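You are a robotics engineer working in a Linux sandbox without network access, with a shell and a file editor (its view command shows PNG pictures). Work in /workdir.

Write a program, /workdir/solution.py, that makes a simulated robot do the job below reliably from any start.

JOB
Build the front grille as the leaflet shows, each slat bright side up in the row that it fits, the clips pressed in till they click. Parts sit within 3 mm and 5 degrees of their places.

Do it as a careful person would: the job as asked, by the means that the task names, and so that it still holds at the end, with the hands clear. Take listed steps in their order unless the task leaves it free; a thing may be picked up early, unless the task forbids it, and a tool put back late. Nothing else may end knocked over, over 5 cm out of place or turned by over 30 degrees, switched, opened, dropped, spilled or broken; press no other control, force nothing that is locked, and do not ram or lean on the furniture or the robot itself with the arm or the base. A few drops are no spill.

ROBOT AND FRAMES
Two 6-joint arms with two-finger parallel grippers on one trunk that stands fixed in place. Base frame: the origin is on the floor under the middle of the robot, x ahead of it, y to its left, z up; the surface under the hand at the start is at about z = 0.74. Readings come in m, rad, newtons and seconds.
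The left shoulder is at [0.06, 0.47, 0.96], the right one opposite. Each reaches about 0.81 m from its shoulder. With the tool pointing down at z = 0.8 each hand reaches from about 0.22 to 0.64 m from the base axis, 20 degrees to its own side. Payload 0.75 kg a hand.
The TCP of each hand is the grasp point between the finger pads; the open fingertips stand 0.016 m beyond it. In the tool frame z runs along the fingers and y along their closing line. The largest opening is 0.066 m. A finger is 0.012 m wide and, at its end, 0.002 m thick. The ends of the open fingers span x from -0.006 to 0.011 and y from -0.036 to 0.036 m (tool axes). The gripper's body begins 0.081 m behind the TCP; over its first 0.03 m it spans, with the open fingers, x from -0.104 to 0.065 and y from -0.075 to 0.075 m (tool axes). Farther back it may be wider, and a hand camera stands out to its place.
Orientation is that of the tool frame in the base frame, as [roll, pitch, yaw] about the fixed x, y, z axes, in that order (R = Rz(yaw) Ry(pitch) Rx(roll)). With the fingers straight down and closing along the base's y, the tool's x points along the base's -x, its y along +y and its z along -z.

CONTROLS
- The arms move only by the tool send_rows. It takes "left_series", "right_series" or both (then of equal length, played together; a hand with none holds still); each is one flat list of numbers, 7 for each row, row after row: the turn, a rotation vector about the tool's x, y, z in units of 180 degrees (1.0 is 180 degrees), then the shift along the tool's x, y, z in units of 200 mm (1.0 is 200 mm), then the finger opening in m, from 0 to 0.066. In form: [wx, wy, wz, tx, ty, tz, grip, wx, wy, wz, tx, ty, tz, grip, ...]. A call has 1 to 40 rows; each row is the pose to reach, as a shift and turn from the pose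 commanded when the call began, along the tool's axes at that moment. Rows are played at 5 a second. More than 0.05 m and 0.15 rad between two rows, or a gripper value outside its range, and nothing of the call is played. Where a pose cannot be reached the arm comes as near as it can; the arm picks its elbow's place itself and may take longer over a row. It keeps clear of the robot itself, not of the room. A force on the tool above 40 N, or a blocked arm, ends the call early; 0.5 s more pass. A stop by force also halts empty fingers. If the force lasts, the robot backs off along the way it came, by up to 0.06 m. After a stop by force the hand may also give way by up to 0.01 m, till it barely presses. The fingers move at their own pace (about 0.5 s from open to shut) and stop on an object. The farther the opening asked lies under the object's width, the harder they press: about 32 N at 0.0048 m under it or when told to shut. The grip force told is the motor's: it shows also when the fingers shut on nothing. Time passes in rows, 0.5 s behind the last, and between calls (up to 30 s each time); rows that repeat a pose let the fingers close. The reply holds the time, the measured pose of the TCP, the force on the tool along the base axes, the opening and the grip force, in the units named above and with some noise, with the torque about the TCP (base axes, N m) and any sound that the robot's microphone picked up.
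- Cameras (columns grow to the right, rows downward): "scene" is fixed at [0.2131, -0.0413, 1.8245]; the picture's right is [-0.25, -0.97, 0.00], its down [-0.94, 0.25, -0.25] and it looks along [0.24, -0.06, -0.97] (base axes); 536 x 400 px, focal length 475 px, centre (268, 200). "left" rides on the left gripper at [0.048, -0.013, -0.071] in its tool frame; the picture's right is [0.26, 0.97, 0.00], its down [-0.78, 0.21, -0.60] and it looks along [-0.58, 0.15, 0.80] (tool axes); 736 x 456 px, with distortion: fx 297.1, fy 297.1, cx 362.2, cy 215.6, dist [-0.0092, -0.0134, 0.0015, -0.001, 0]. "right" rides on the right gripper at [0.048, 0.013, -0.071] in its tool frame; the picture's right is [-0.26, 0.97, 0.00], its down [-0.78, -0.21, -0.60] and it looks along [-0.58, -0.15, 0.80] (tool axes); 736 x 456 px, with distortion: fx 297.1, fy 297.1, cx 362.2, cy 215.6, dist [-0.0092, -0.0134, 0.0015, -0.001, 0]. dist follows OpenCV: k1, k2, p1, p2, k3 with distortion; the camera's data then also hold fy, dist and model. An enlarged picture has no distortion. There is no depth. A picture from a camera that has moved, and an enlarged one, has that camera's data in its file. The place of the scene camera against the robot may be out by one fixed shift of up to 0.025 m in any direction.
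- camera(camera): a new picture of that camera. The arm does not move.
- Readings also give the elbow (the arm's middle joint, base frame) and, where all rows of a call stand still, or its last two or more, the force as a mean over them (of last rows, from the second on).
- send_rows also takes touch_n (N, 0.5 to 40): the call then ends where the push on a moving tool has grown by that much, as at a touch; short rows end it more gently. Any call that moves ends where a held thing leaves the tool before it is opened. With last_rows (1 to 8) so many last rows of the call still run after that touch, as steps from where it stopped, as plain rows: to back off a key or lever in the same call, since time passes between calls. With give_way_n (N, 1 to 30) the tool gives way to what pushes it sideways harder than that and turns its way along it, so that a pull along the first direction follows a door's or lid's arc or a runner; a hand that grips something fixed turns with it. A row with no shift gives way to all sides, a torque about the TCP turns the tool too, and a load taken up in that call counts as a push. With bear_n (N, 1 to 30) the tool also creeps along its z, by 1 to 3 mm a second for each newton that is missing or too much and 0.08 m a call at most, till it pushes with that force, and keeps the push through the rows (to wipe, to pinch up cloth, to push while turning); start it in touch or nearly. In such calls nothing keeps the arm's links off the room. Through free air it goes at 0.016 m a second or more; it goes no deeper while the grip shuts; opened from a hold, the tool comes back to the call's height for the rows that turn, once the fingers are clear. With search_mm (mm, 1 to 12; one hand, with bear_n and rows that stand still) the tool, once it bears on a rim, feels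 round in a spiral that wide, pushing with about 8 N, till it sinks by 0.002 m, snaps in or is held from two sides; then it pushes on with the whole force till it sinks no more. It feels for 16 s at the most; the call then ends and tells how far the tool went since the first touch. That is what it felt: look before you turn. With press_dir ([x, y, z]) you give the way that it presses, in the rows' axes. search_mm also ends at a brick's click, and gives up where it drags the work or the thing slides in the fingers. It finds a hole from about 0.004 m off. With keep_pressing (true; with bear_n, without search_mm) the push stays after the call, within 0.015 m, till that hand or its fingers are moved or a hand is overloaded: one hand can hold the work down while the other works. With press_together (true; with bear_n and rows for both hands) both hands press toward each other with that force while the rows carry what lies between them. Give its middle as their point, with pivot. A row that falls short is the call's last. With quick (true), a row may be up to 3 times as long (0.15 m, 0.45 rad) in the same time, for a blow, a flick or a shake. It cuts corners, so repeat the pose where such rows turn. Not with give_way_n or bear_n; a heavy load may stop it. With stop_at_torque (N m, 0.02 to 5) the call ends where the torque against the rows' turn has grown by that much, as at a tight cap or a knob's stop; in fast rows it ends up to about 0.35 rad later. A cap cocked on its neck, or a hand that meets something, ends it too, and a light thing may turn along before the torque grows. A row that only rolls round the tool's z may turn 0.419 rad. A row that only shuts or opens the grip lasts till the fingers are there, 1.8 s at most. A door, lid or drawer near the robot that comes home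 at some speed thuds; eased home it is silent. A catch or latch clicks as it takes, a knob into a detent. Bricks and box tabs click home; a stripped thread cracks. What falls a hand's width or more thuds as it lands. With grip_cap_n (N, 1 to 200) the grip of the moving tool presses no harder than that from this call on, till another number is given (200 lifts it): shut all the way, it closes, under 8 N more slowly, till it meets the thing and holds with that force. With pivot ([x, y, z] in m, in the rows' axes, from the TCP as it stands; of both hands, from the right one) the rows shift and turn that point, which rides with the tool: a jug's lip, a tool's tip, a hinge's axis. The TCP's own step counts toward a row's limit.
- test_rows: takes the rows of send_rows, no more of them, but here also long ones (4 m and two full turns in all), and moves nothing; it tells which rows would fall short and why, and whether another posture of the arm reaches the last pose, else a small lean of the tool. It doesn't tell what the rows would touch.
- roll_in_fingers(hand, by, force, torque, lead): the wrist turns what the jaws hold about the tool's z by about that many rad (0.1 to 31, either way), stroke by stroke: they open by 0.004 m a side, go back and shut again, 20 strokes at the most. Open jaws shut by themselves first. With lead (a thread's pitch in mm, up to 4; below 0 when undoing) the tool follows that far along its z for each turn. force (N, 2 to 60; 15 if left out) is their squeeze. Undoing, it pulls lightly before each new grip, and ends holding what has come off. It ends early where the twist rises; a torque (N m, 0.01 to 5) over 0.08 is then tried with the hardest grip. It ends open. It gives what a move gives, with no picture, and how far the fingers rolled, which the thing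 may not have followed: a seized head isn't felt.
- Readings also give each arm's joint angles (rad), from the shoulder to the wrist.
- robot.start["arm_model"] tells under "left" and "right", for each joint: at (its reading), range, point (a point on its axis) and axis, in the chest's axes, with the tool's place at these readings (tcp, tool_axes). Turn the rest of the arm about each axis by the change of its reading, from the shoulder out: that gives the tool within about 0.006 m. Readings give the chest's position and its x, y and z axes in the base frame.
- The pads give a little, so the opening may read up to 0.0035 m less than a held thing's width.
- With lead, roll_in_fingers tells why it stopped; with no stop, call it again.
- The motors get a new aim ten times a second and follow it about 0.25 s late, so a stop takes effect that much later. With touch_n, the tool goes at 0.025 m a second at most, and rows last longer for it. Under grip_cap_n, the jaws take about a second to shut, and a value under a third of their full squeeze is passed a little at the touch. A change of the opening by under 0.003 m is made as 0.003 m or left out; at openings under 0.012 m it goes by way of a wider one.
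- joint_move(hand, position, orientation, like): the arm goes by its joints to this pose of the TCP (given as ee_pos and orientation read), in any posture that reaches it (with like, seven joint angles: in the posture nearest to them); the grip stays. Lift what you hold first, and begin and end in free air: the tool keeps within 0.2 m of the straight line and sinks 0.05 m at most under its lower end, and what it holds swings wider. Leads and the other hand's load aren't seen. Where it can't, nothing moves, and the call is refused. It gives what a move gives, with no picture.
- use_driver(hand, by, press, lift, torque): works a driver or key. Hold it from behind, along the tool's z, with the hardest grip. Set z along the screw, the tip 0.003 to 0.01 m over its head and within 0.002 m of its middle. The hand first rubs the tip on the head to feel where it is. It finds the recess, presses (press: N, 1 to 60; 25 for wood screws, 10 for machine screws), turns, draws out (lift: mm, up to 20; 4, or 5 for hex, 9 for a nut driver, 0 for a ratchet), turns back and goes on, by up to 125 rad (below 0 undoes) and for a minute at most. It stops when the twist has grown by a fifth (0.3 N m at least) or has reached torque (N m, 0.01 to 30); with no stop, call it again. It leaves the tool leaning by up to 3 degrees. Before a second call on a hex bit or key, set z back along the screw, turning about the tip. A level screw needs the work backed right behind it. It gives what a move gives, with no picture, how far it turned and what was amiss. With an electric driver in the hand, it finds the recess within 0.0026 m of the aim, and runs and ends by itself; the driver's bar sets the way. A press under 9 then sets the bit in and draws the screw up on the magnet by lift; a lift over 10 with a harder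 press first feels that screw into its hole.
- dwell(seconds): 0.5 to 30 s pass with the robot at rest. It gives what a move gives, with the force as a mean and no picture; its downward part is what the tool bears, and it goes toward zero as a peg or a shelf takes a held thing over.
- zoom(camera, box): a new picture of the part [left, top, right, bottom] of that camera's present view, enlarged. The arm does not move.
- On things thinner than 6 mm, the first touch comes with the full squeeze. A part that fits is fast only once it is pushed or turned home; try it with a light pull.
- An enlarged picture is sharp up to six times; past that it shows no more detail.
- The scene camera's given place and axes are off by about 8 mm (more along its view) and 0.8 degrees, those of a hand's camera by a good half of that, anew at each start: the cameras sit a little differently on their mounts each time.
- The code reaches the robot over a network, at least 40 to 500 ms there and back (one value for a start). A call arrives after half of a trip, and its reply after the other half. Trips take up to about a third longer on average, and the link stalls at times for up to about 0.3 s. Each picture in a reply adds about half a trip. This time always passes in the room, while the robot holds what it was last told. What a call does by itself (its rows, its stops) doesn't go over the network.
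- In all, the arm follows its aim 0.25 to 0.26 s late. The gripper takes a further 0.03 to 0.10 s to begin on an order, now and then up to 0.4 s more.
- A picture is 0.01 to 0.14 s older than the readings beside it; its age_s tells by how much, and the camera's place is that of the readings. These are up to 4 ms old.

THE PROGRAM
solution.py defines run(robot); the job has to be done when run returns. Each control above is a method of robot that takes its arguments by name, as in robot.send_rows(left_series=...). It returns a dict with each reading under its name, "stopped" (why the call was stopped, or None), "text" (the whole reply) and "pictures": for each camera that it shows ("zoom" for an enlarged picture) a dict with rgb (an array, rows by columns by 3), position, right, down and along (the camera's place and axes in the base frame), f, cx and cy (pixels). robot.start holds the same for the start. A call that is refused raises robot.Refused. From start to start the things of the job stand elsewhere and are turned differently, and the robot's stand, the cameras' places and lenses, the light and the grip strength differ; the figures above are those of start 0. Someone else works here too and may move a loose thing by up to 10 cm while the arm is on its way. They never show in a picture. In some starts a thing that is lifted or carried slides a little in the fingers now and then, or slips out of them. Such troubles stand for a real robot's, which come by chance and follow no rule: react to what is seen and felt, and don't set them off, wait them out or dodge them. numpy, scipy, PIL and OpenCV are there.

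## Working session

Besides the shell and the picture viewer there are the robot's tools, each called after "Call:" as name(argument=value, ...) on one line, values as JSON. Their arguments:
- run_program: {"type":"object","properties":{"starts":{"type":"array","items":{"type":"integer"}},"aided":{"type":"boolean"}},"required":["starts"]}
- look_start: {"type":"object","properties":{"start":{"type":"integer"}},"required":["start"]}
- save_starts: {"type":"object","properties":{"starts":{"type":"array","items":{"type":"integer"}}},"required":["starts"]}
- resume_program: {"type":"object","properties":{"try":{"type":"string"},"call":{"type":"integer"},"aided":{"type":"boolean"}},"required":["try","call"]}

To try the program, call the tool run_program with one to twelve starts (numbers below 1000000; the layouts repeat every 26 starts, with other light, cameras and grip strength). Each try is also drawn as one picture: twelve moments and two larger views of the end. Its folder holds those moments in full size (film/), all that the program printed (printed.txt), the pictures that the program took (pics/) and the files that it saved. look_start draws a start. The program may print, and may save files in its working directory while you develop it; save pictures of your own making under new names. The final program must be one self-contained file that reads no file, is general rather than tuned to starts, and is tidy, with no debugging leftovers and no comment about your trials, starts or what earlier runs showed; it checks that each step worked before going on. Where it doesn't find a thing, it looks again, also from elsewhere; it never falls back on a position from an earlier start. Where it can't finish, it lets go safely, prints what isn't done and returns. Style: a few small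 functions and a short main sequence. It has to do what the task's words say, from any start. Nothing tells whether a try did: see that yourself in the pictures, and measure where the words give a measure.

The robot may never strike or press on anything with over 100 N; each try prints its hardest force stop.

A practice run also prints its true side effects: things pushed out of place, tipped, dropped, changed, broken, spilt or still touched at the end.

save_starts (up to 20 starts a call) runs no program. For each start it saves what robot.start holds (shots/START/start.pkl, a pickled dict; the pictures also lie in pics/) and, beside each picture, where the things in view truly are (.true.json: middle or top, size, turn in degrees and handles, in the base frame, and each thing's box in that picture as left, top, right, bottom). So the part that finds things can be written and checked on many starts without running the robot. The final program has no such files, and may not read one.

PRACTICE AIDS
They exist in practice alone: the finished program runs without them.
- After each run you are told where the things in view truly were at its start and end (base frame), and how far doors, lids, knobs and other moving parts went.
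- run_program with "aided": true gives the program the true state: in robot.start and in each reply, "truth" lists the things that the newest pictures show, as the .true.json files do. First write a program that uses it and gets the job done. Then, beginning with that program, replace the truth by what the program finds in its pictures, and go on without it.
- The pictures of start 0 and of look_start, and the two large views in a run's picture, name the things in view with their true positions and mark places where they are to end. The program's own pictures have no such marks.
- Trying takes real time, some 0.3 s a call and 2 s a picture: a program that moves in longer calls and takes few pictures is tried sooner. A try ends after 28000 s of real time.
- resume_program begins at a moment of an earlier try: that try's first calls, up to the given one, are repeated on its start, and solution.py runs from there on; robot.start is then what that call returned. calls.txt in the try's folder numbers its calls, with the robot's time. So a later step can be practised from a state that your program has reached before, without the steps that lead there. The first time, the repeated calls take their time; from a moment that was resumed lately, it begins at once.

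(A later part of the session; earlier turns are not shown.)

View /workdir/tmp/m0.png

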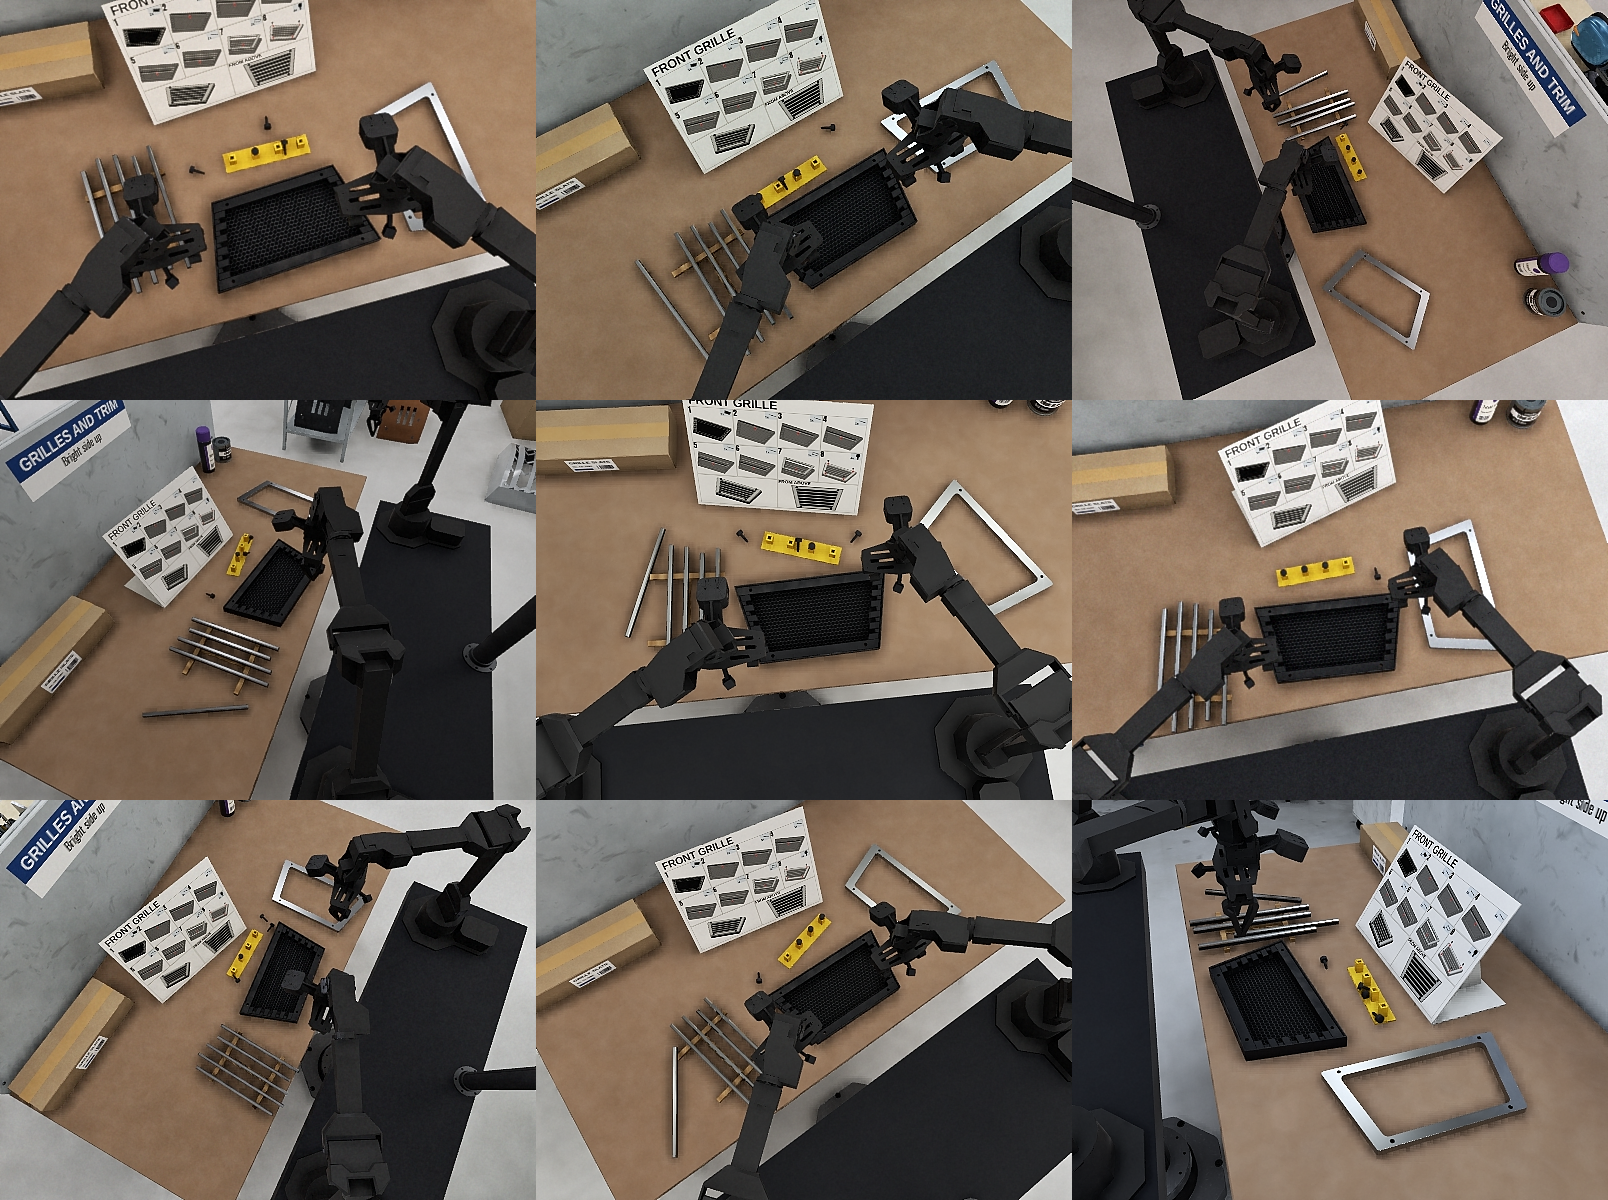

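View /workdir/tmp/m1.png

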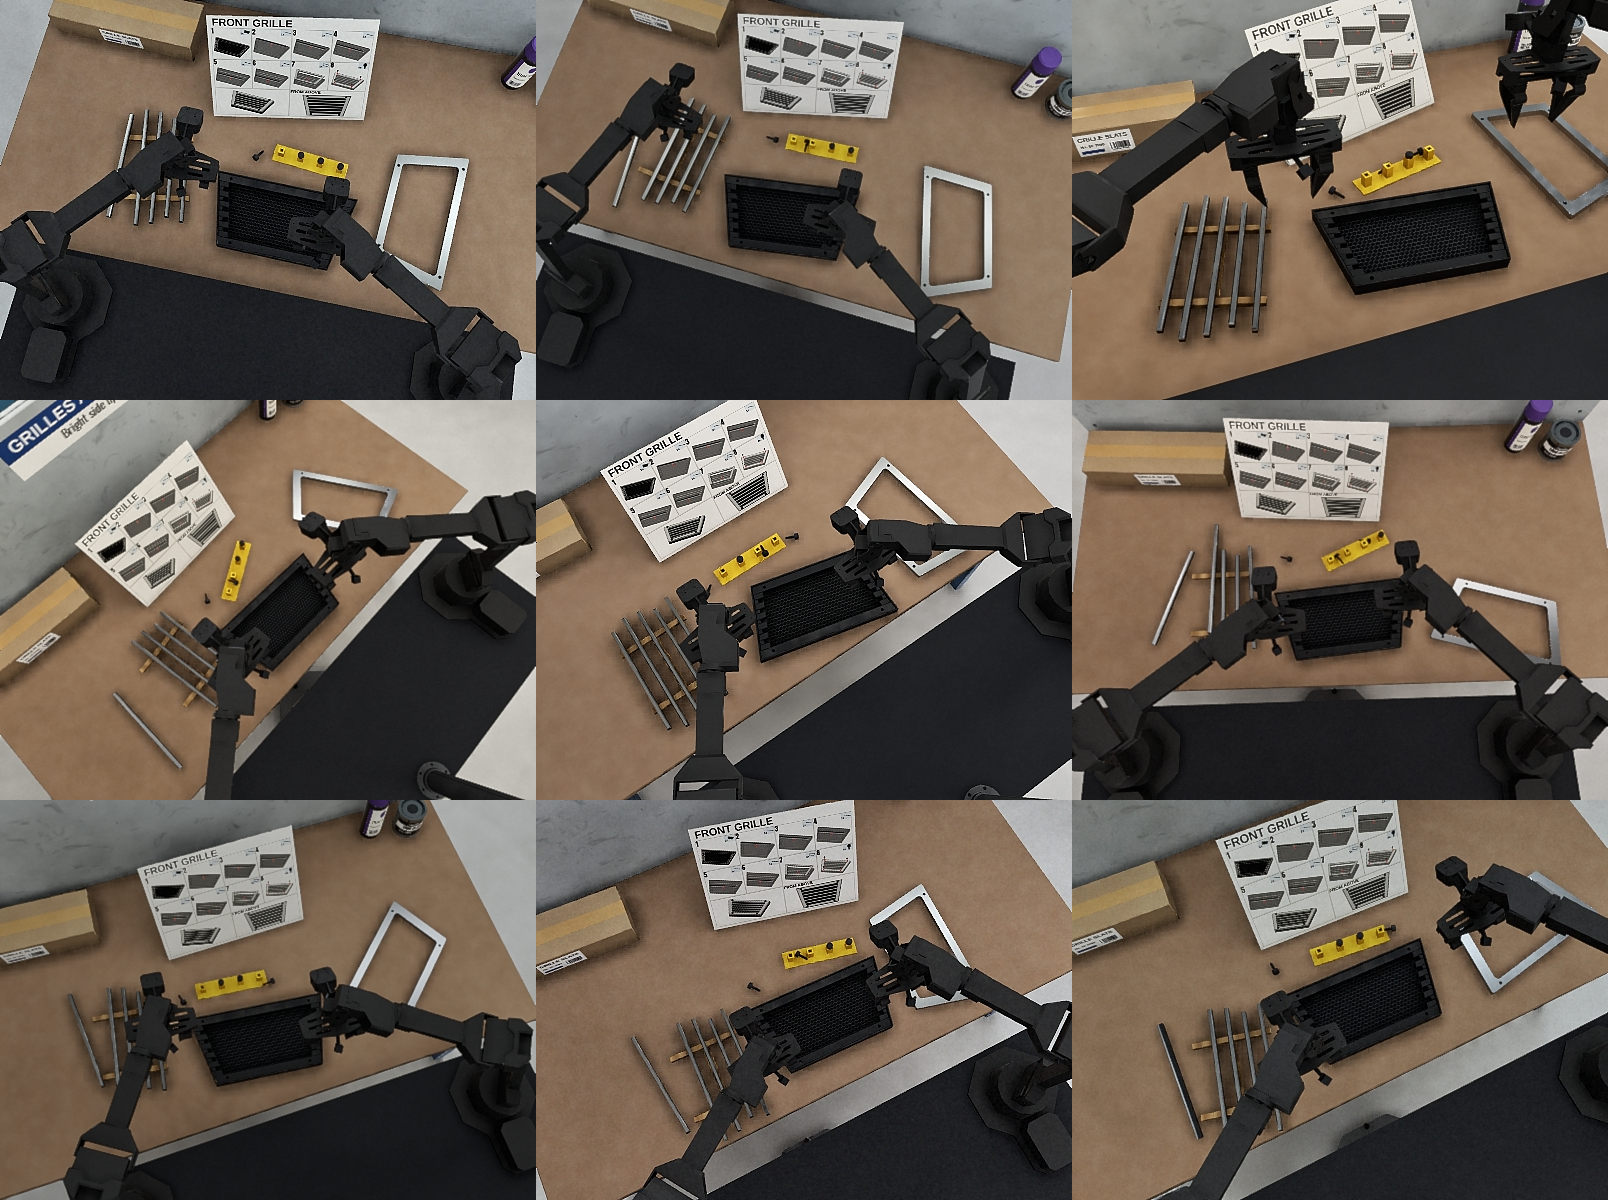

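View /workdir/tmp/m2.png

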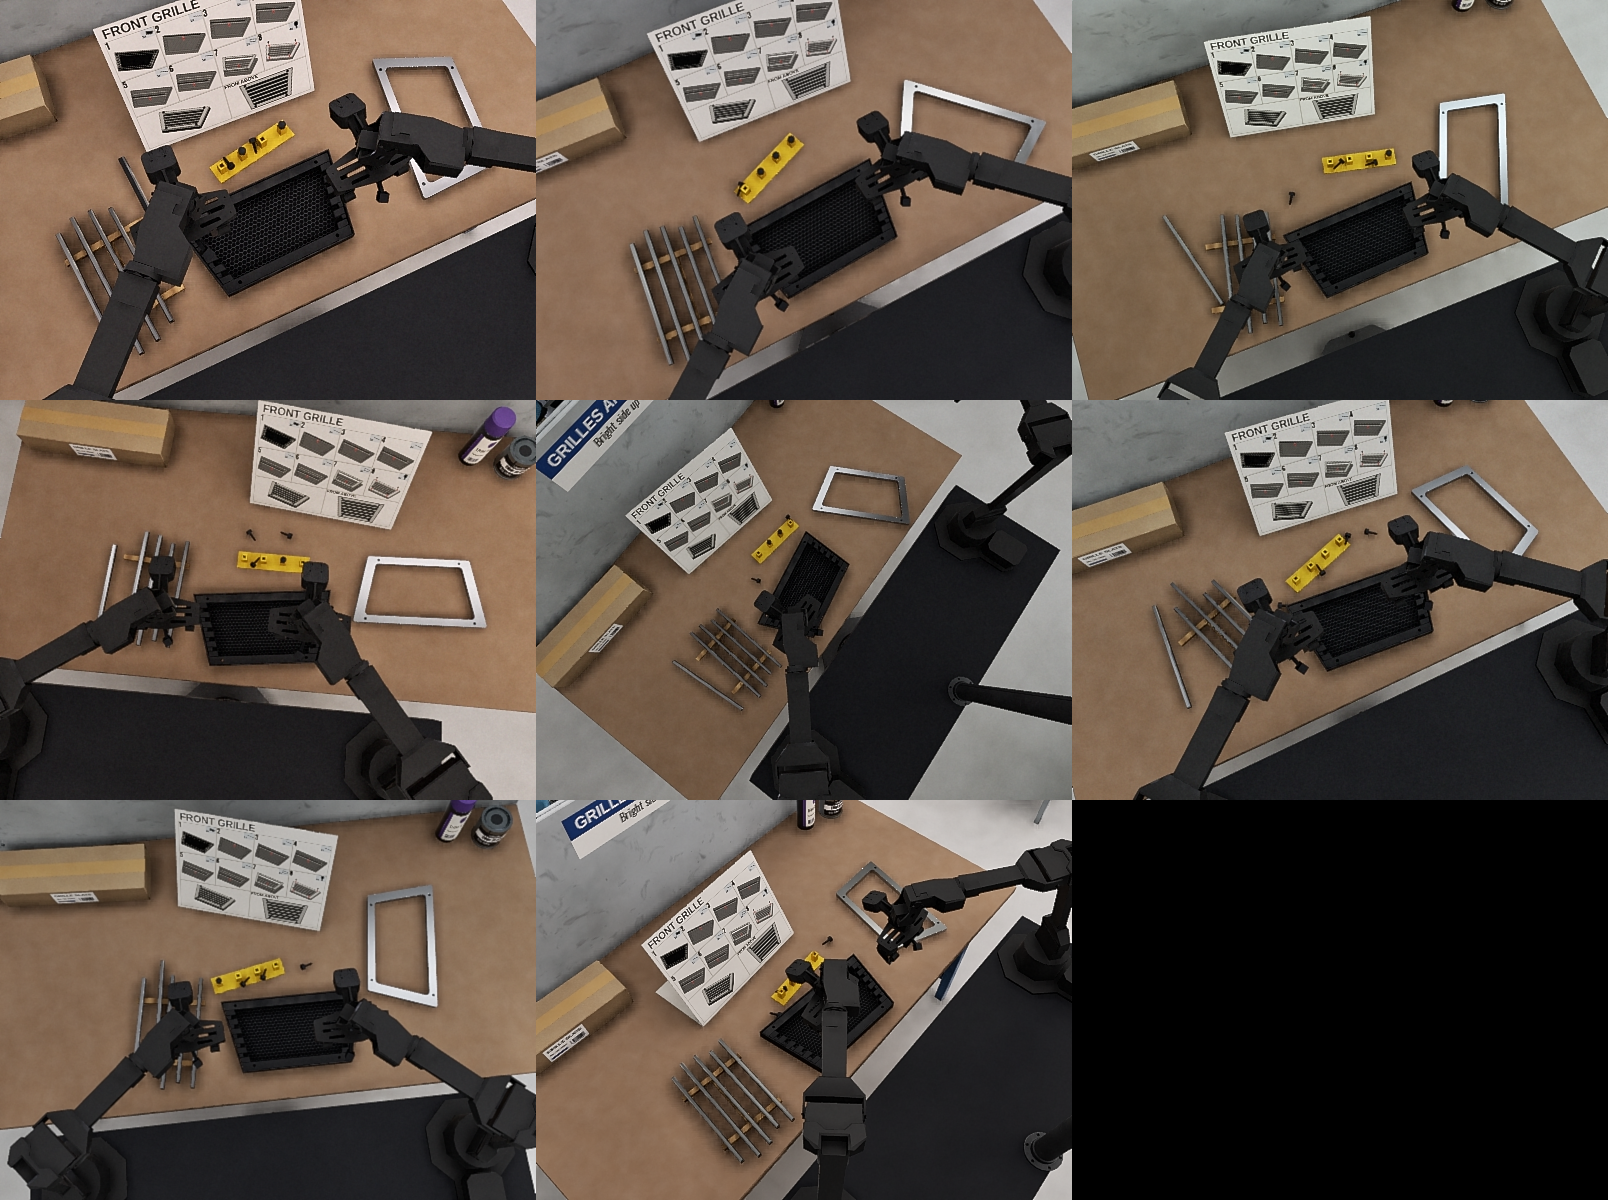

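```bash
cd /workdir; cat > solution.py <<'EOF'
import numpy as np
def run(robot):
    print([m for m in dir(robot)])
    for box in ([105,0,215,82],[205,0,315,82],[120,45,230,127],[215,35,325,117],[180,110,320,214],[205,185,295,300],[300,160,390,260],[75,135,200,300],[370,75,490,235]):
        r=robot.zoom(camera='scene',box=box)
        print(r['text'],{k:(v if k!='rgb' else v.shape) for k,v in r['pictures']['zoom'].items()})
    for box in ([400,260,520,340],[420,330,540,410],[290,0,520,200],[410,180,500,255],[90,70,350,300]):
        r=robot.zoom(camera='right',box=box)
        print({k:(v if k!='rgb' else v.shape) for k,v in r['pictures']['zoom'].items()})
    for box in ([170,0,350,180],[330,75,540,200],[265,205,320,255]):
        r=robot.zoom(camera='left',box=box)
EOF
```

```text
(no output)
```

Call:
run_program(starts=[0], aided=true)

```text
start 0: the program ran to its end; ended at 7 s after 17 calls; force stops 0; side effects: none; picture: runs/003_start0/film.png
truly, at the start (base frame, m): grille frame middle [0.389, -0.15, 0.755], turned 94.0 degrees; shortest grille slat middle [0.495, 0.14, 0.76], turned 6.0 degrees; short grille slat middle [0.482, 0.259, 0.76], turned 6.0 degrees; medium grille slat middle [0.5, 0.1, 0.76], turned 6.0 degrees; long grille slat middle [0.491, 0.18, 0.76], turned 6.0 degrees; longest grille slat middle [0.486, 0.22, 0.76], turned 6.0 degrees; grille surround middle [0.455, -0.505, 0.747], turned -176.0 degrees; push clip middle [0.567, 0.02, 0.747], turned -119.0 degrees; push clip middle [0.57, -0.123, 0.766], turned -90.0 degrees; push clip middle [0.57, -0.195, 0.752], turned 171.0 degrees; push clip middle [0.646, -0.171, 0.747], turned -7.0 degrees; slat rest middle [0.491, 0.18, 0.746], turned 6.0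 degrees; clip stand middle [0.57, -0.15, 0.757], turned -90.0 degrees
truly, at the end (base frame, m): grille frame middle [0.389, -0.15, 0.755], turned 94.0 degrees; shortest grille slat middle [0.495, 0.14, 0.76], turned 6.0 degrees; short grille slat middle [0.482, 0.259, 0.76], turned 6.0 degrees; medium grille slat middle [0.5, 0.1, 0.76], turned 6.0 degrees; long grille slat middle [0.491, 0.18, 0.76], turned 6.0 degrees; longest grille slat middle [0.486, 0.22, 0.76], turned 6.0 degrees; grille surround middle [0.455, -0.505, 0.747], turned -176.0 degrees; push clip middle [0.567, 0.02, 0.747], turned -119.0 degrees; push clip middle [0.57, -0.123, 0.766], turned -90.0 degrees; push clip middle [0.57, -0.195, 0.752], turned 171.0 degrees; push clip middle [0.646, -0.171, 0.747], turned -7.0 degrees; slat rest middle [0.491, 0.18, 0.746], turned 6.0 degrees; clip stand middle [0.57, -0.15, 0.757], turned -90.0 degrees
cx and cy of its own {'position': array([ 0.2131, -0.0413,  1.8245]), 'right': array([-0.2531, -0.9674,  0.    ]), 'down': array([-0.9377,  0.2453, -0.246 ]), 'along': array([ 0.238 , -0.0623, -0.9693]), 'f': 1652.0, 'cx': 330.6, 'cy': 52.2, 'age_s': 0.02, 'rgb': (400, 536, 3)}
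4.00 times; it has an f, cx and cy of its own {'position': array([ 0.2131, -0.0413,  1.8245]), 'right': array([-0.2531, -0.9674,  0.    ]), 'down': array([-0.9377,  0.2453, -0.246 ]), 'along': array([ 0.238 , -0.0623, -0.9693]), 'f': 1899.8, 'cx': -40.0, 'cy': 160.0, 'age_s': 0.041, 'rgb': (400, 536, 3)}
2.42 times; it has an f, cx and cy of its own {'position': array([ 0.2131, -0.0413,  1.8245]), 'right': array([-0.2531, -0.9674,  0.    ]), 'down': array([-0.9377,  0.2453, -0.246 ]), 'along': array([ 0.238 , -0.0623, -0.9693]), 'f': 1151.4, 'cx': 584.4, 'cy': 157.6, 'age_s': 0.019, 'rgb': (400, 536, 3)}
2.50 times; it has an f, cx and cy of its own {'position': array([ 0.2131, -0.0413,  1.8245]), 'right': array([-0.2531, -0.9674,  0.    ]), 'down': array([-0.9377,  0.2453, -0.246 ]), 'along': array([ 0.238 , -0.0623, -0.9693]), 'f': 1187.4, 'cx': -134.0, 'cy': 312.5, 'age_s': 0.02, 'rgb': (400, 536, 3)}
{'position': array([ 0.2734, -0.2552,  1.1415]), 'right': array([ 0.2546,  0.9669, -0.012 ]), 'down': array([ 0.786 , -0.1997,  0.5851]), 'along': array([ 0.5634, -0.1584, -0.8109]), 'f': 1672.7, 'cx': -186.3, 'cy': -249.7, 'age_s': 0.034, 'rgb': (454, 736, 3)}
{'position': array([ 0.2734, -0.2552,  1.1415]), 'right': array([ 0.2546,  0.9669, -0.012 ]), 'down': array([ 0.786 , -0.1998,  0.5851]), 'along': array([ 0.5634, -0.1584, -0.8109]), 'f': 1634.5, 'cx': -288.9, 'cy': -629.8, 'age_s': 0.045, 'rgb': (454, 736, 3)}
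{'position': array([ 0.2735, -0.2552,  1.1416]), 'right': array([ 0.2546,  0.9669, -0.012 ]), 'down': array([ 0.786 , -0.1998,  0.5851]), 'along': array([ 0.5634, -0.1584, -0.8109]), 'f': 658.8, 'cx': 269.8, 'cy': 488.9, 'age_s': 0.023, 'rgb': (454, 736, 3)}
{'position': array([ 0.2735, -0.2552,  1.1416]), 'right': array([ 0.2547,  0.9669, -0.0119]), 'down': array([ 0.786 , -0.1998,  0.5851]), 'along': array([ 0.5634, -0.1584, -0.8109]), 'f': 1793.8, 'cx': -194.4, 'cy': 216.4, 'age_s': 0.025, 'rgb': (454, 736, 3)}
{'position': array([ 0.2735, -0.2552,  1.1416]), 'right': array([ 0.2547,  0.9669, -0.0119]), 'down': array([ 0.786 , -0.1999,  0.5851]), 'along': array([ 0.5634, -0.1584, -0.8109]), 'f': 572.7, 'cx': 649.0, 'cy': 289.4, 'age_s': 0.023, 'rgb': (454, 736, 3)}
```

```bash
cd /workdir; ls -R runs/003_start0; cat runs/003_start0/calls.txt | head; head -c 1200 runs/003_start0/printed.txt; python3 -c "
import cv2,numpy as np,glob
f=sorted(glob.glob('runs/003_start0/pics/*zoom*.png'))
ims=[cv2.imread(x) for x in f]
cv2.imwrite('tmp/a.png',cv2.resize(np.vstack([np.hstack(ims[0:2]),np.hstack(ims[2:4])]),None,fx=1.4,fy=1.4,interpolation=cv2.INTER_CUBIC))
g=lambda i:(255*(i/255.)**0.6).astype('uint8')
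cv2.imwrite('tmp/b.png',g(np.vstack([np.hstack(ims[4:7]),np.hstack(ims[7:9]+[ims[0]*0])])))
cv2.imwrite('tmp/c.png',g(np.vstack([np.hstack(ims[11:13]),np.hstack(ims[13:15]),np.hstack(ims[15:17])])))
"
```

```text
runs/003_start0:
calls.txt
film
film.png
pics
printed.txt
solution.py

runs/003_start0/film:
00_0s.png
01_0s.png
02_0s.png
03_5s.png
04_5s.png
05_5s.png
06_5s.png
07_5s.png
08_5s.png
09_7s.png
10_7s.png
11_7s.png

runs/003_start0/pics:
000_left.json
000_left.png
000_right.json
000_right.png
000_scene.json
000_scene.png
001_zoom.json
001_zoom.png
002_zoom.json
002_zoom.png
003_zoom.json
003_zoom.png
004_zoom.json
004_zoom.png
005_zoom.json
005_zoom.png
006_zoom.json
006_zoom.png
007_zoom.json
007_zoom.png
008_zoom.json
008_zoom.png
009_zoom.json
009_zoom.png
010_zoom.json
010_zoom.png
011_zoom.json
011_zoom.png
012_zoom.json
012_zoom.png
013_zoom.json
013_zoom.png
015_zoom.json
015_zoom.png
016_zoom.json
016_zoom.png
017_zoom.json
017_zoom.png
018_zoom.json
018_zoom.png
1 0.2 s zoom
2 0.6 s zoom
3 1.0 s zoom
4 1.4 s zoom
5 1.9 s zoom
6 2.3 s zoom
7 2.7 s zoom
8 3.1 s zoom
9 3.5 s zoom
10 4.0 s zoom
['Refused', '__class__', '__copy__', '__deepcopy__', '__delattr__', '__dict__', '__dir__', '__doc__', '__eq__', '__firstlineno__', '__format__', '__ge__', '__getattr__', '__getattribute__', '__getstate__', '__gt__', '__hash__', '__init__', '__init_subclass__', '__le__', '__lt__', '__module__', '__ne__', '__new__', '__reduce__', '__reduce_ex__', '__repr__', '__setattr__', '__sizeof__', '__static_attributes__', '__str__', '__subclasshook__', '__weakref__', '_answer', '_n', 'start']
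4.87 times; it has an f, cx and cy of its own {'position': array([ 0.2131, -0.0413,  1.8245]), 'right': array([-0.2531, -0.9674,  0.    ]), 'down': array([-0.9377,  0.2453, -0.246 ]), 'along': array([ 0.238 , -0.0623, -0.9693]), 'f': 2314.3, 'cx': 794.3, 'cy': 974.5, 'age_s': 0.039, 'rgb': (400, 536, 3)}
4.87 times; it has an f, cx and cy of its own {'position': array([ 0.2131, -0.0413,  1.8245]), 'right': array([-0.2531, -0.9674,  0.    ]), 'down': array([-0.9377,  0.2453, -0.246 ]), 'along': array([ 0.238 , -0.0623, -0.9693]), 'f': 2314.3, 'cx': 307.0, 'cy': 974.5, 'age_s': 0.051, 'rgb': (400, 536, 3)}
4.87 times; it has an f, cx and cy of its own {'position': array([ 0.2131, -0.0413,  1.8245]), 'right':
```

View /workdir/tmp/a.png

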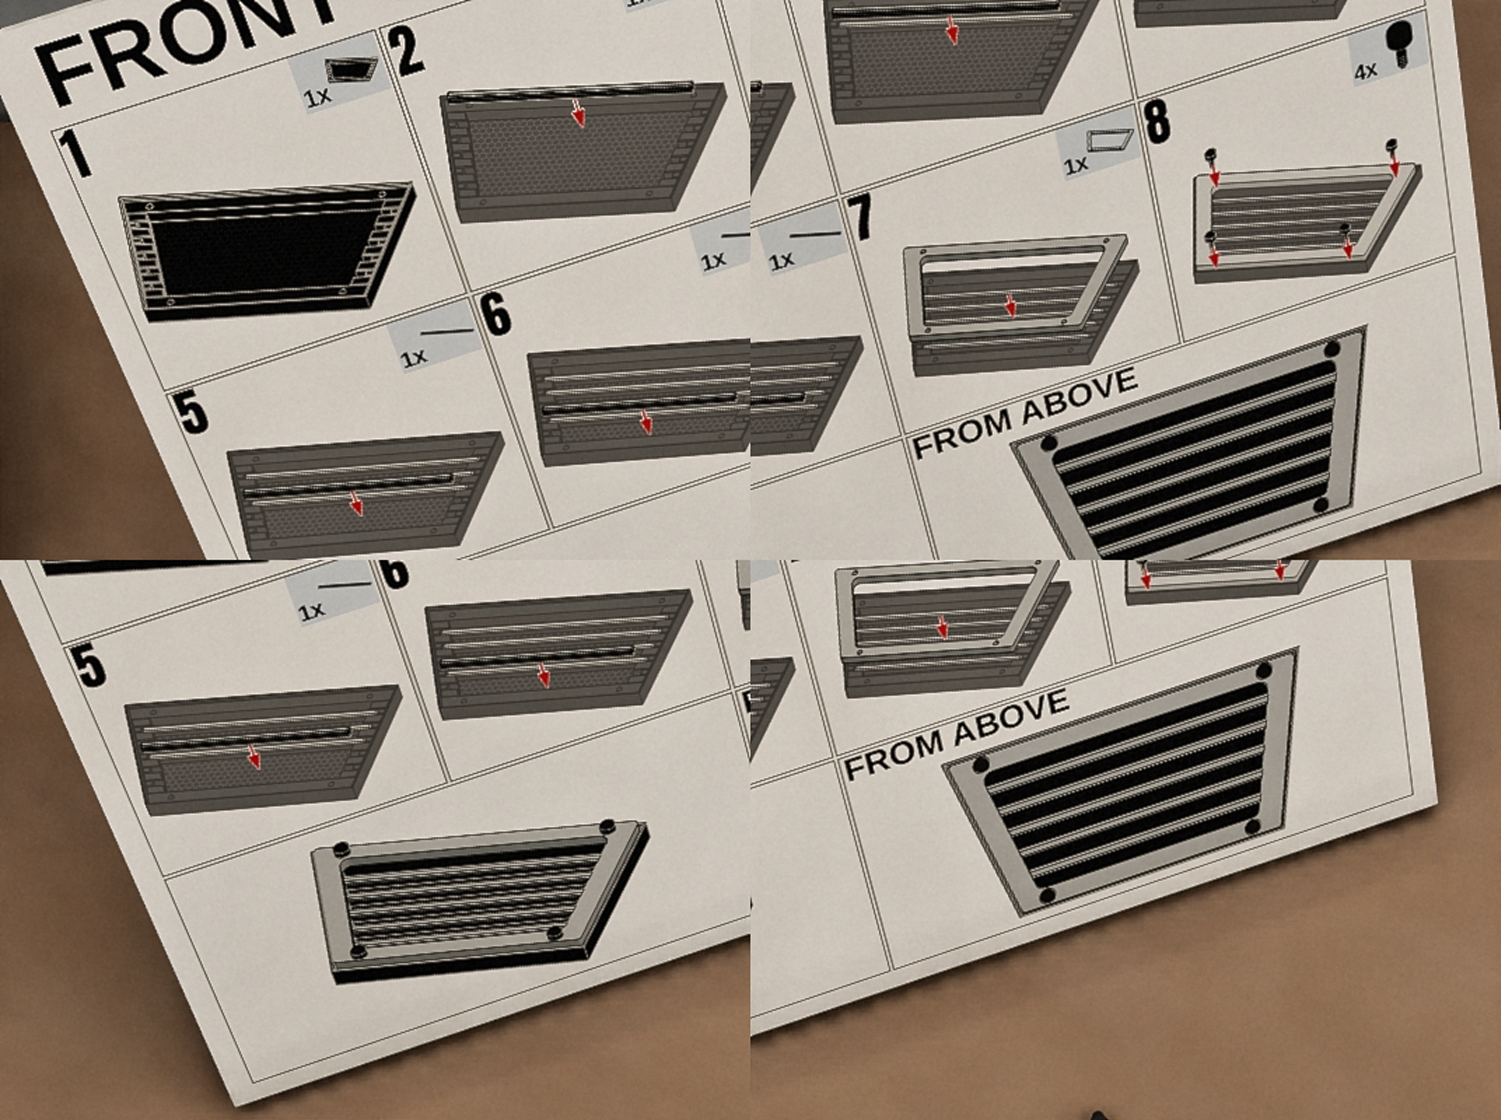

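View /workdir/tmp/c.png

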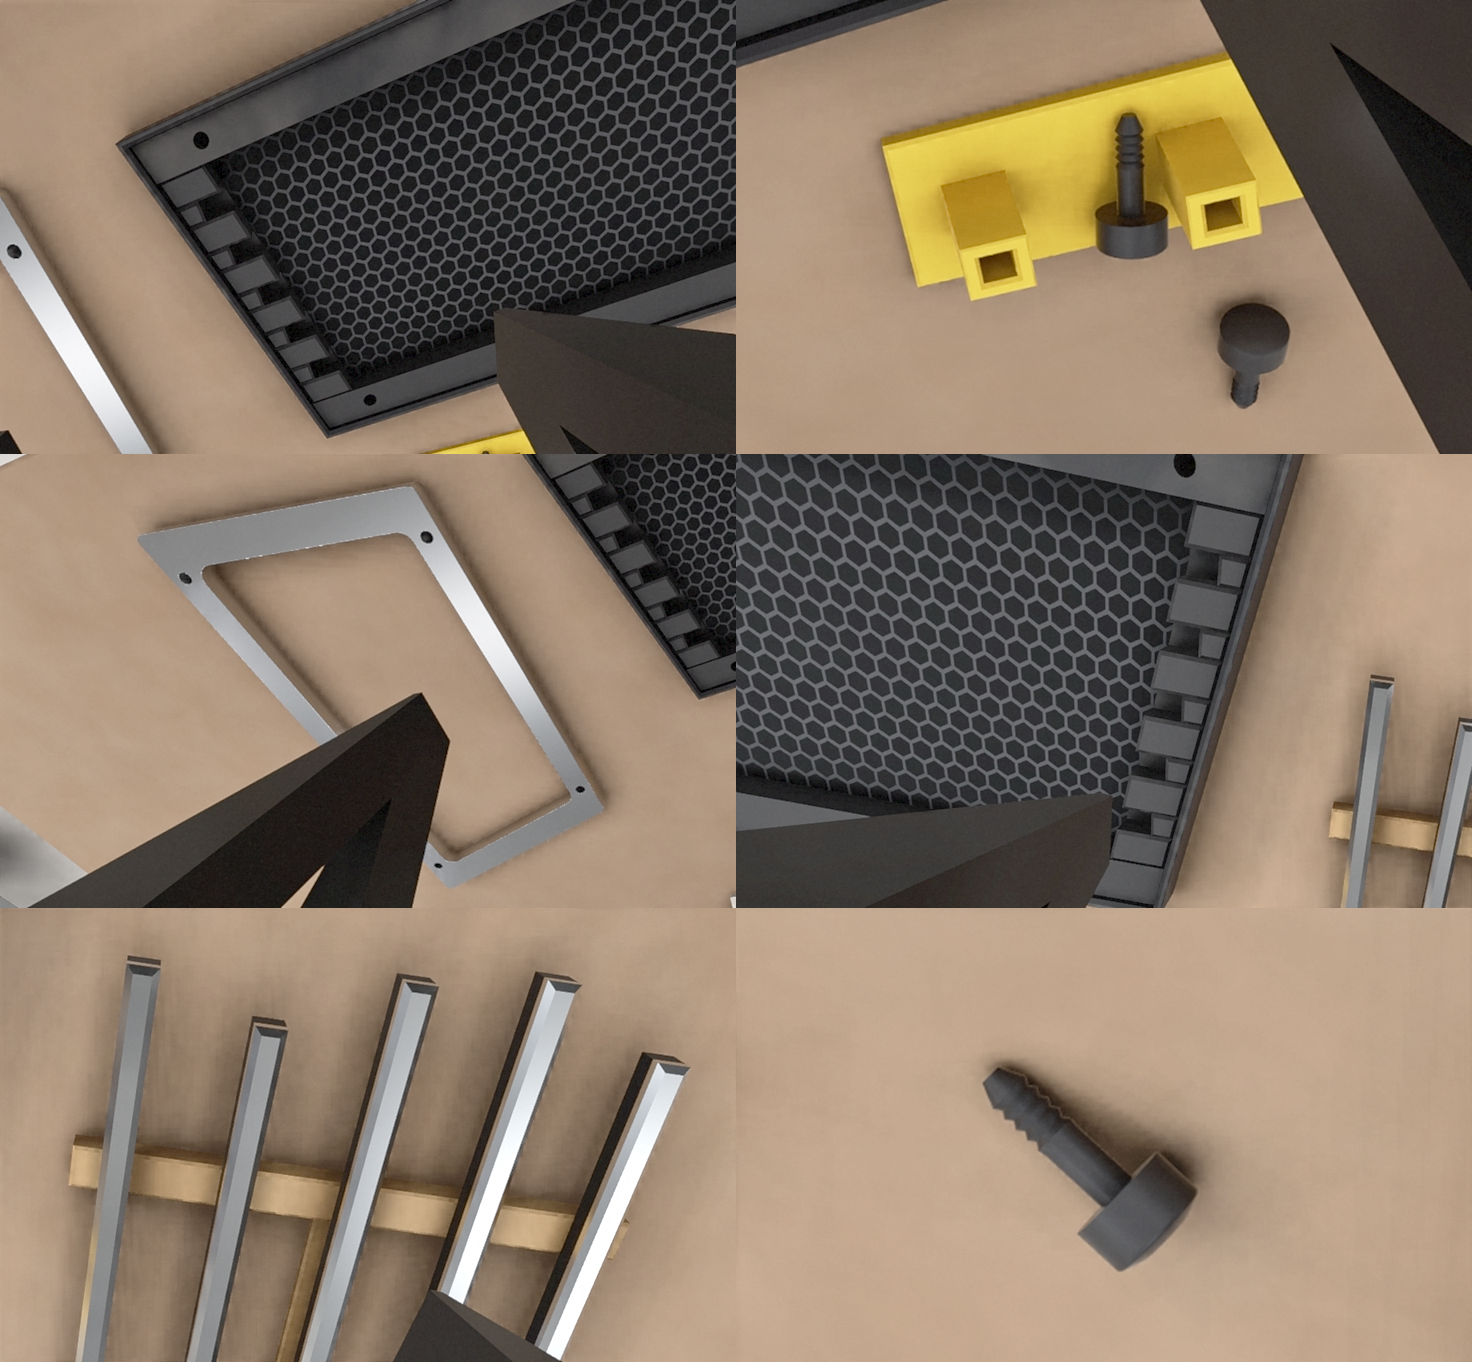

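```bash
cd /workdir; python3 -c "
import json
for s in range(26):
    seen={}
    for c in ['scene','left','right']:
        for t in json.load(open(f'shots/{s}/pics/000_{c}.true.json'))['things']:
            seen[(t['name'],tuple(t['centre']))]=t
    sl=[t for t in seen.values() if 'grille slat' in t['name']]
    print(s,len(sl),' '.join('%s(%.2f,%.2f,%.3f,y%d,t%d)'%(t['name'].split()[0][:6],*t['centre'],t['yaw'],t['tilt']) for t in sorted(sl,key=lambda t:t['centre'][1])))
"
cat > solution.py <<'EOF'
import numpy as np, time
def run(robot):
    t=time.time()
    r=robot.send_rows(left_series=[0,0,0,0,0,0,0.066]*2)
    print(time.time()-t, r['text'], r['pictures'].keys(), type(r['pictures']), r.keys())
    t=time.time()
    r=robot.test_rows(left_series=[0,0,0,-1,-1,1,0.066])
    print(time.time()-t, r['text'], r.keys())
    t=time.time()
    r=robot.dwell(seconds=0.5)
    print(time.time()-t, r['text'], r.keys())
    t=time.time()
    r=robot.camera(camera='left')
    print(time.time()-t, r['text'], r.keys())
    t=time.time()
    r=robot.zoom(camera='left',box=[0,0,368,228])
    print(time.time()-t, r['text'], r.keys())
    p=np.array(r['left_ee_pos'])
    for ax in range(3):
      for d in [1]*8+[-1]*8:
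        v=[0]*6+[0.066]; v[3+ax]=d/200
        t=time.time()
        r=robot.send_rows(left_series=v)
        print(ax,d,np.round((np.array(r['left_ee_pos'])-p)*1000,1),r['left_orientation'],r['left_wrist_force'],r['left_joint angles'],r['t'],round(time.time()-t,2))
EOF
```

```text
0 5 medium(0.50,0.10,0.760,y6,t0) shorte(0.49,0.14,0.760,y6,t0) long(0.49,0.18,0.760,y6,t0) longes(0.49,0.22,0.760,y6,t0) short(0.48,0.26,0.760,y6,t0)
1 5 medium(0.44,0.10,0.760,y0,t0) shorte(0.44,0.14,0.760,y0,t0) long(0.44,0.17,0.760,y0,t0) longes(0.44,0.21,0.760,y0,t0) short(0.46,0.31,0.748,y-174,t0)
2 5 medium(0.48,0.13,0.760,y-1,t0) shorte(0.51,0.18,0.760,y-1,t0) long(0.49,0.21,0.760,y-1,t0) longes(0.49,0.25,0.760,y-1,t0) short(0.46,0.36,0.748,y-174,t0)
3 5 medium(0.49,0.14,0.760,y0,t0) shorte(0.49,0.18,0.760,y0,t0) long(0.49,0.23,0.760,y0,t0) longes(0.49,0.27,0.760,y0,t0) short(0.49,0.40,0.748,y26,t0)
4 5 medium(0.44,0.10,0.760,y-4,t0) shorte(0.44,0.14,0.760,y-4,t0) long(0.45,0.18,0.760,y-4,t0) longes(0.45,0.23,0.760,y-4,t0) short(0.53,0.28,0.748,y160,t0)
5 5 medium(0.41,0.16,0.760,y-9,t0) shorte(0.42,0.20,0.760,y-9,t0) long(0.42,0.24,0.760,y-9,t0) longes(0.43,0.28,0.760,y-9,t0) short(0.43,0.32,0.760,y-9,t0)
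6 5 medium(0.41,0.19,0.760,y-4,t0) shorte(0.41,0.23,0.760,y-4,t0) long(0.42,0.27,0.760,y-4,t0) longes(0.42,0.31,0.760,y-4,t0) short(0.42,0.35,0.760,y-4,t0)
7 5 medium(0.50,0.20,0.760,y11,t0) shorte(0.49,0.24,0.760,y11,t0) long(0.48,0.28,0.760,y11,t0) longes(0.47,0.32,0.760,y11,t0) short(0.45,0.45,0.755,y-31,t4)
8 5 medium(0.44,0.15,0.760,y-1,t0) shorte(0.52,0.17,0.760,y178,t0) long(0.44,0.23,0.760,y-1,t0) longes(0.44,0.27,0.760,y-1,t0) short(0.47,0.40,0.748,y-27,t0)
9 5 medium(0.46,0.29,0.760,y9,t0) shorte(0.46,0.33,0.760,y9,t0) long(0.45,0.37,0.760,y9,t0) longes(0.44,0.41,0.760,y9,t0) short(0.44,0.47,0.756,y-178,t3)
10 5 medium(0.47,0.31,0.760,y-6,t0) shorte(0.48,0.35,0.760,y-6,t0) long(0.48,0.39,0.760,y-6,t0) longes(0.48,0.43,0.760,y-6,t0) short(0.43,0.52,0.748,y2,t0)
11 5 medium(0.44,0.14,0.760,y-15,t0) shorte(0.45,0.18,0.760,y-15,t0) long(0.46,0.21,0.760,y-15,t0) longes(0.47,0.25,0.760,y-15,t0) short(0.48,0.29,0.760,y-15,t0)
12 5 medium(0.52,0.16,0.760,y7,t0) shorte(0.51,0.20,0.760,y7,t0) long(0.51,0.24,0.760,y7,t0) longes(0.50,0.28,0.760,y7,t0) short(0.44,0.44,0.748,y179,t0)
13 5 medium(0.49,0.34,0.760,y0,t0) shorte(0.49,0.39,0.760,y0,t0) long(0.49,0.42,0.760,y0,t0) longes(0.49,0.47,0.760,y0,t0) short(0.49,0.51,0.760,y0,t0)
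14 5 medium(0.48,0.21,0.760,y-176,t0) shorte(0.46,0.26,0.760,y1,t0) long(0.46,0.30,0.760,y1,t0) longes(0.54,0.33,0.760,y179,t0) short(0.48,0.45,0.748,y-19,t0)
15 5 medium(0.50,0.31,0.760,y-8,t0) shorte(0.50,0.35,0.760,y-8,t0) long(0.51,0.39,0.760,y-8,t0) longes(0.52,0.43,0.760,y-8,t0) short(0.55,0.50,0.755,y7,t3)
16 5 medium(0.44,0.08,0.760,y-2,t0) shorte(0.44,0.12,0.760,y-2,t0) long(0.44,0.16,0.760,y-2,t0) longes(0.44,0.20,0.760,y-2,t0) short(0.48,0.30,0.748,y7,t0)
17 5 medium(0.42,0.18,0.760,y-14,t0) shorte(0.43,0.22,0.760,y-14,t0) long(0.44,0.26,0.760,y-14,t0) longes(0.45,0.30,0.760,y-14,t0) short(0.48,0.39,0.745,y-1,t90)
18 5 medium(0.53,0.28,0.745,y-175,t90) shorte(0.43,0.33,0.760,y7,t0) long(0.43,0.37,0.760,y7,t0) longes(0.42,0.41,0.760,y7,t0) short(0.42,0.45,0.760,y7,t0)
19 5 medium(0.41,0.23,0.760,y-4,t0) shorte(0.42,0.27,0.760,y-4,t0) long(0.42,0.31,0.760,y-4,t0) longes(0.42,0.35,0.760,y-4,t0) short(0.42,0.39,0.760,y-4,t0)
20 5 medium(0.44,0.15,0.760,y-12,t0) shorte(0.44,0.19,0.760,y-12,t0) long(0.45,0.23,0.760,y-12,t0) longes(0.46,0.27,0.760,y-12,t0) short(0.54,0.35,0.748,y15,t0)
21 5 medium(0.45,0.11,0.760,y-3,t0) shorte(0.45,0.15,0.760,y-3,t0) long(0.46,0.19,0.760,y-3,t0) longes(0.46,0.23,0.760,y-3,t0) short(0.43,0.32,0.748,y178,t0)
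22 5 medium(0.46,0.27,0.760,y-5,t0) shorte(0.46,0.31,0.760,y-5,t0) long(0.46,0.35,0.760,y-5,t0) longes(0.47,0.39,0.760,y-5,t0) short(0.47,0.48,0.748,y-177,t0)
23 5 medium(0.52,0.21,0.760,y21,t0) shorte(0.51,0.25,0.760,y21,t0) long(0.55,0.31,0.760,y-158,t0) longes(0.48,0.32,0.760,y21,t0) short(0.52,0.43,0.748,y-180,t0)
24 5 medium(0.42,0.18,0.760,y-8,t0) shorte(0.42,0.22,0.760,y-8,t0) long(0.43,0.26,0.760,y-8,t0) longes(0.47,0.28,0.760,y173,t0) short(0.44,0.34,0.760,y-8,t0)
25 5 medium(0.45,0.29,0.760,y-7,t0) shorte(0.45,0.33,0.760,y-7,t0) long(0.46,0.37,0.760,y-7,t0) longes(0.46,0.41,0.760,y-7,t0) short(0.47,0.45,0.760,y-7,t0)
```

Call:
run_program(starts=[0])

```text
start 0: the program crashed; ended at 4 s after 5 calls; force stops 0; side effects: none; picture: runs/004_start0/film.png
truly, at the start (base frame, m): grille frame middle [0.389, -0.15, 0.755], turned 94.0 degrees; shortest grille slat middle [0.495, 0.14, 0.76], turned 6.0 degrees; short grille slat middle [0.482, 0.259, 0.76], turned 6.0 degrees; medium grille slat middle [0.5, 0.1, 0.76], turned 6.0 degrees; long grille slat middle [0.491, 0.18, 0.76], turned 6.0 degrees; longest grille slat middle [0.486, 0.22, 0.76], turned 6.0 degrees; grille surround middle [0.455, -0.505, 0.747], turned -176.0 degrees; push clip middle [0.567, 0.02, 0.747], turned -119.0 degrees; push clip middle [0.57, -0.123, 0.766], turned -90.0 degrees; push clip middle [0.57, -0.195, 0.752], turned 171.0 degrees; push clip middle [0.646, -0.171, 0.747], turned -7.0 degrees; slat rest middle [0.491, 0.18, 0.746], turned 6.0 degrees; clip stand middle [0.57, -0.15, 0.757], turned -90.0 degrees
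truly, at the end (base frame, m): grille frame middle [0.389, -0.15, 0.755], turned 94.0 degrees; shortest grille slat middle [0.495, 0.14, 0.76], turned 6.0 degrees; short grille slat middle [0.482, 0.259, 0.76], turned 6.0 degrees; medium grille slat middle [0.5, 0.1, 0.76], turned 6.0 degrees; long grille slat middle [0.491, 0.18, 0.76], turned 6.0 degrees; longest grille slat middle [0.486, 0.22, 0.76], turned 6.0 degrees; grille surround middle [0.455, -0.505, 0.747], turned -176.0 degrees; push clip middle [0.567, 0.02, 0.747], turned -119.0 degrees; push clip middle [0.57, -0.123, 0.766], turned -90.0 degrees; push clip middle [0.57, -0.195, 0.752], turned 171.0 degrees; push clip middle [0.646, -0.171, 0.747], turned -7.0 degrees; slat rest middle [0.491, 0.18, 0.746], turned 6.0 degrees; clip stand middle [0.57, -0.15, 0.757], turned -90.0 degrees
tation', 'left_wrist_force', 'left_mean force', 'left_ft_torque', 'left_grip_width', 'left_finger_force', 'left_joint angles', 'left_elbow', 'right_ee_pos', 'right_orientation', 'right_wrist_force', 'right_mean force', 'right_ft_torque', 'right_grip_width', 'right_finger_force', 'right_joint angles', 'right_elbow', "left joints allow a turn about the tool's z of", 'chest position', 'chest axes', 'pictures'])
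0.1754293441772461 left hand would fall short: row 1 (row 1: the arm is stretched; short by 0.227 m and 0.0 rad; no clear posture reaches the last pose from here) dict_keys(['stopped', 'text', 'left hand would fall short', 'pictures'])
0.518855094909668 t: 2.6
left_ee_pos: [0.3431, 0.0837, 1.0053]
left_orientation: [3.123, -0.016, 3.136]
left_wrist_force: [-1.4, 1.5, -1.6]
left_mean force: [-1.6, 2.17, -1.14]
left_ft_torque: [-0.03, -0.05, 0.0]
left_grip_width: 0.0659
left_finger_force: 0.0
left_joint angles: [0.937, 0.449, 0.0, 1.119, 0.002, 1.599, 0.932]
left_elbow: [0.169, 0.322, 1.2039]
right_ee_pos: [0.3216, -0.2676, 1.07]
right_orientation: [-3.133, -0.016, -3.14]
right_wrist_force: [-0.9, -0.8, -0.2]
right_mean force: [-1.15, -0.62, -0.82]
right_ft_torque: [-0.05, -0.08, -0.07]
right_grip_width: 0.0659
right_finger_force: 0.1
right_joint angles: [0.658, -0.084, 0.0, 1.635, 0.002, 1.607, 0.654]
right_elbow: [0.087, -0.4491, 1.2638]
chest position: [-0.0, 0.0001, 0.96]
chest axes: [[1.0, 0.0, 0.0], [0.0, 1.0, 0.0], [0.0, 0.0, 1.0]] dict_keys(['stopped', 'text', 't', 'left_ee_pos', 'left_orientation', 'left_wrist_force', 'left_mean force', 'left_ft_torque', 'left_grip_width', 'left_finger_force', 'left_joint angles', 'left_elbow', 'right_ee_pos', 'right_orientation', 'right_wrist_force', 'right_mean force', 'right_ft_torque', 'right_grip_width', 'right_finger_force', 'right_joint angles', 'right_elbow', 'chest position', 'chest axes', 'pictures'])
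0.7098913192749023 taken dict_keys(['stopped', 'text', 'taken', 'pictures'])
0.648209810256958 1.78 times; it has an f, cx and cy of its own dict_keys(['stopped', 'text', '1.78 times; it has an f, cx and cy of its own', 'pictures'])
Traceback (most recent call last):
  File "solution.py", line 18, in run
    p=np.array(r['left_ee_pos'])
               ~^^^^^^^^^^^^^^^
KeyError: 'left_ee_pos'
```

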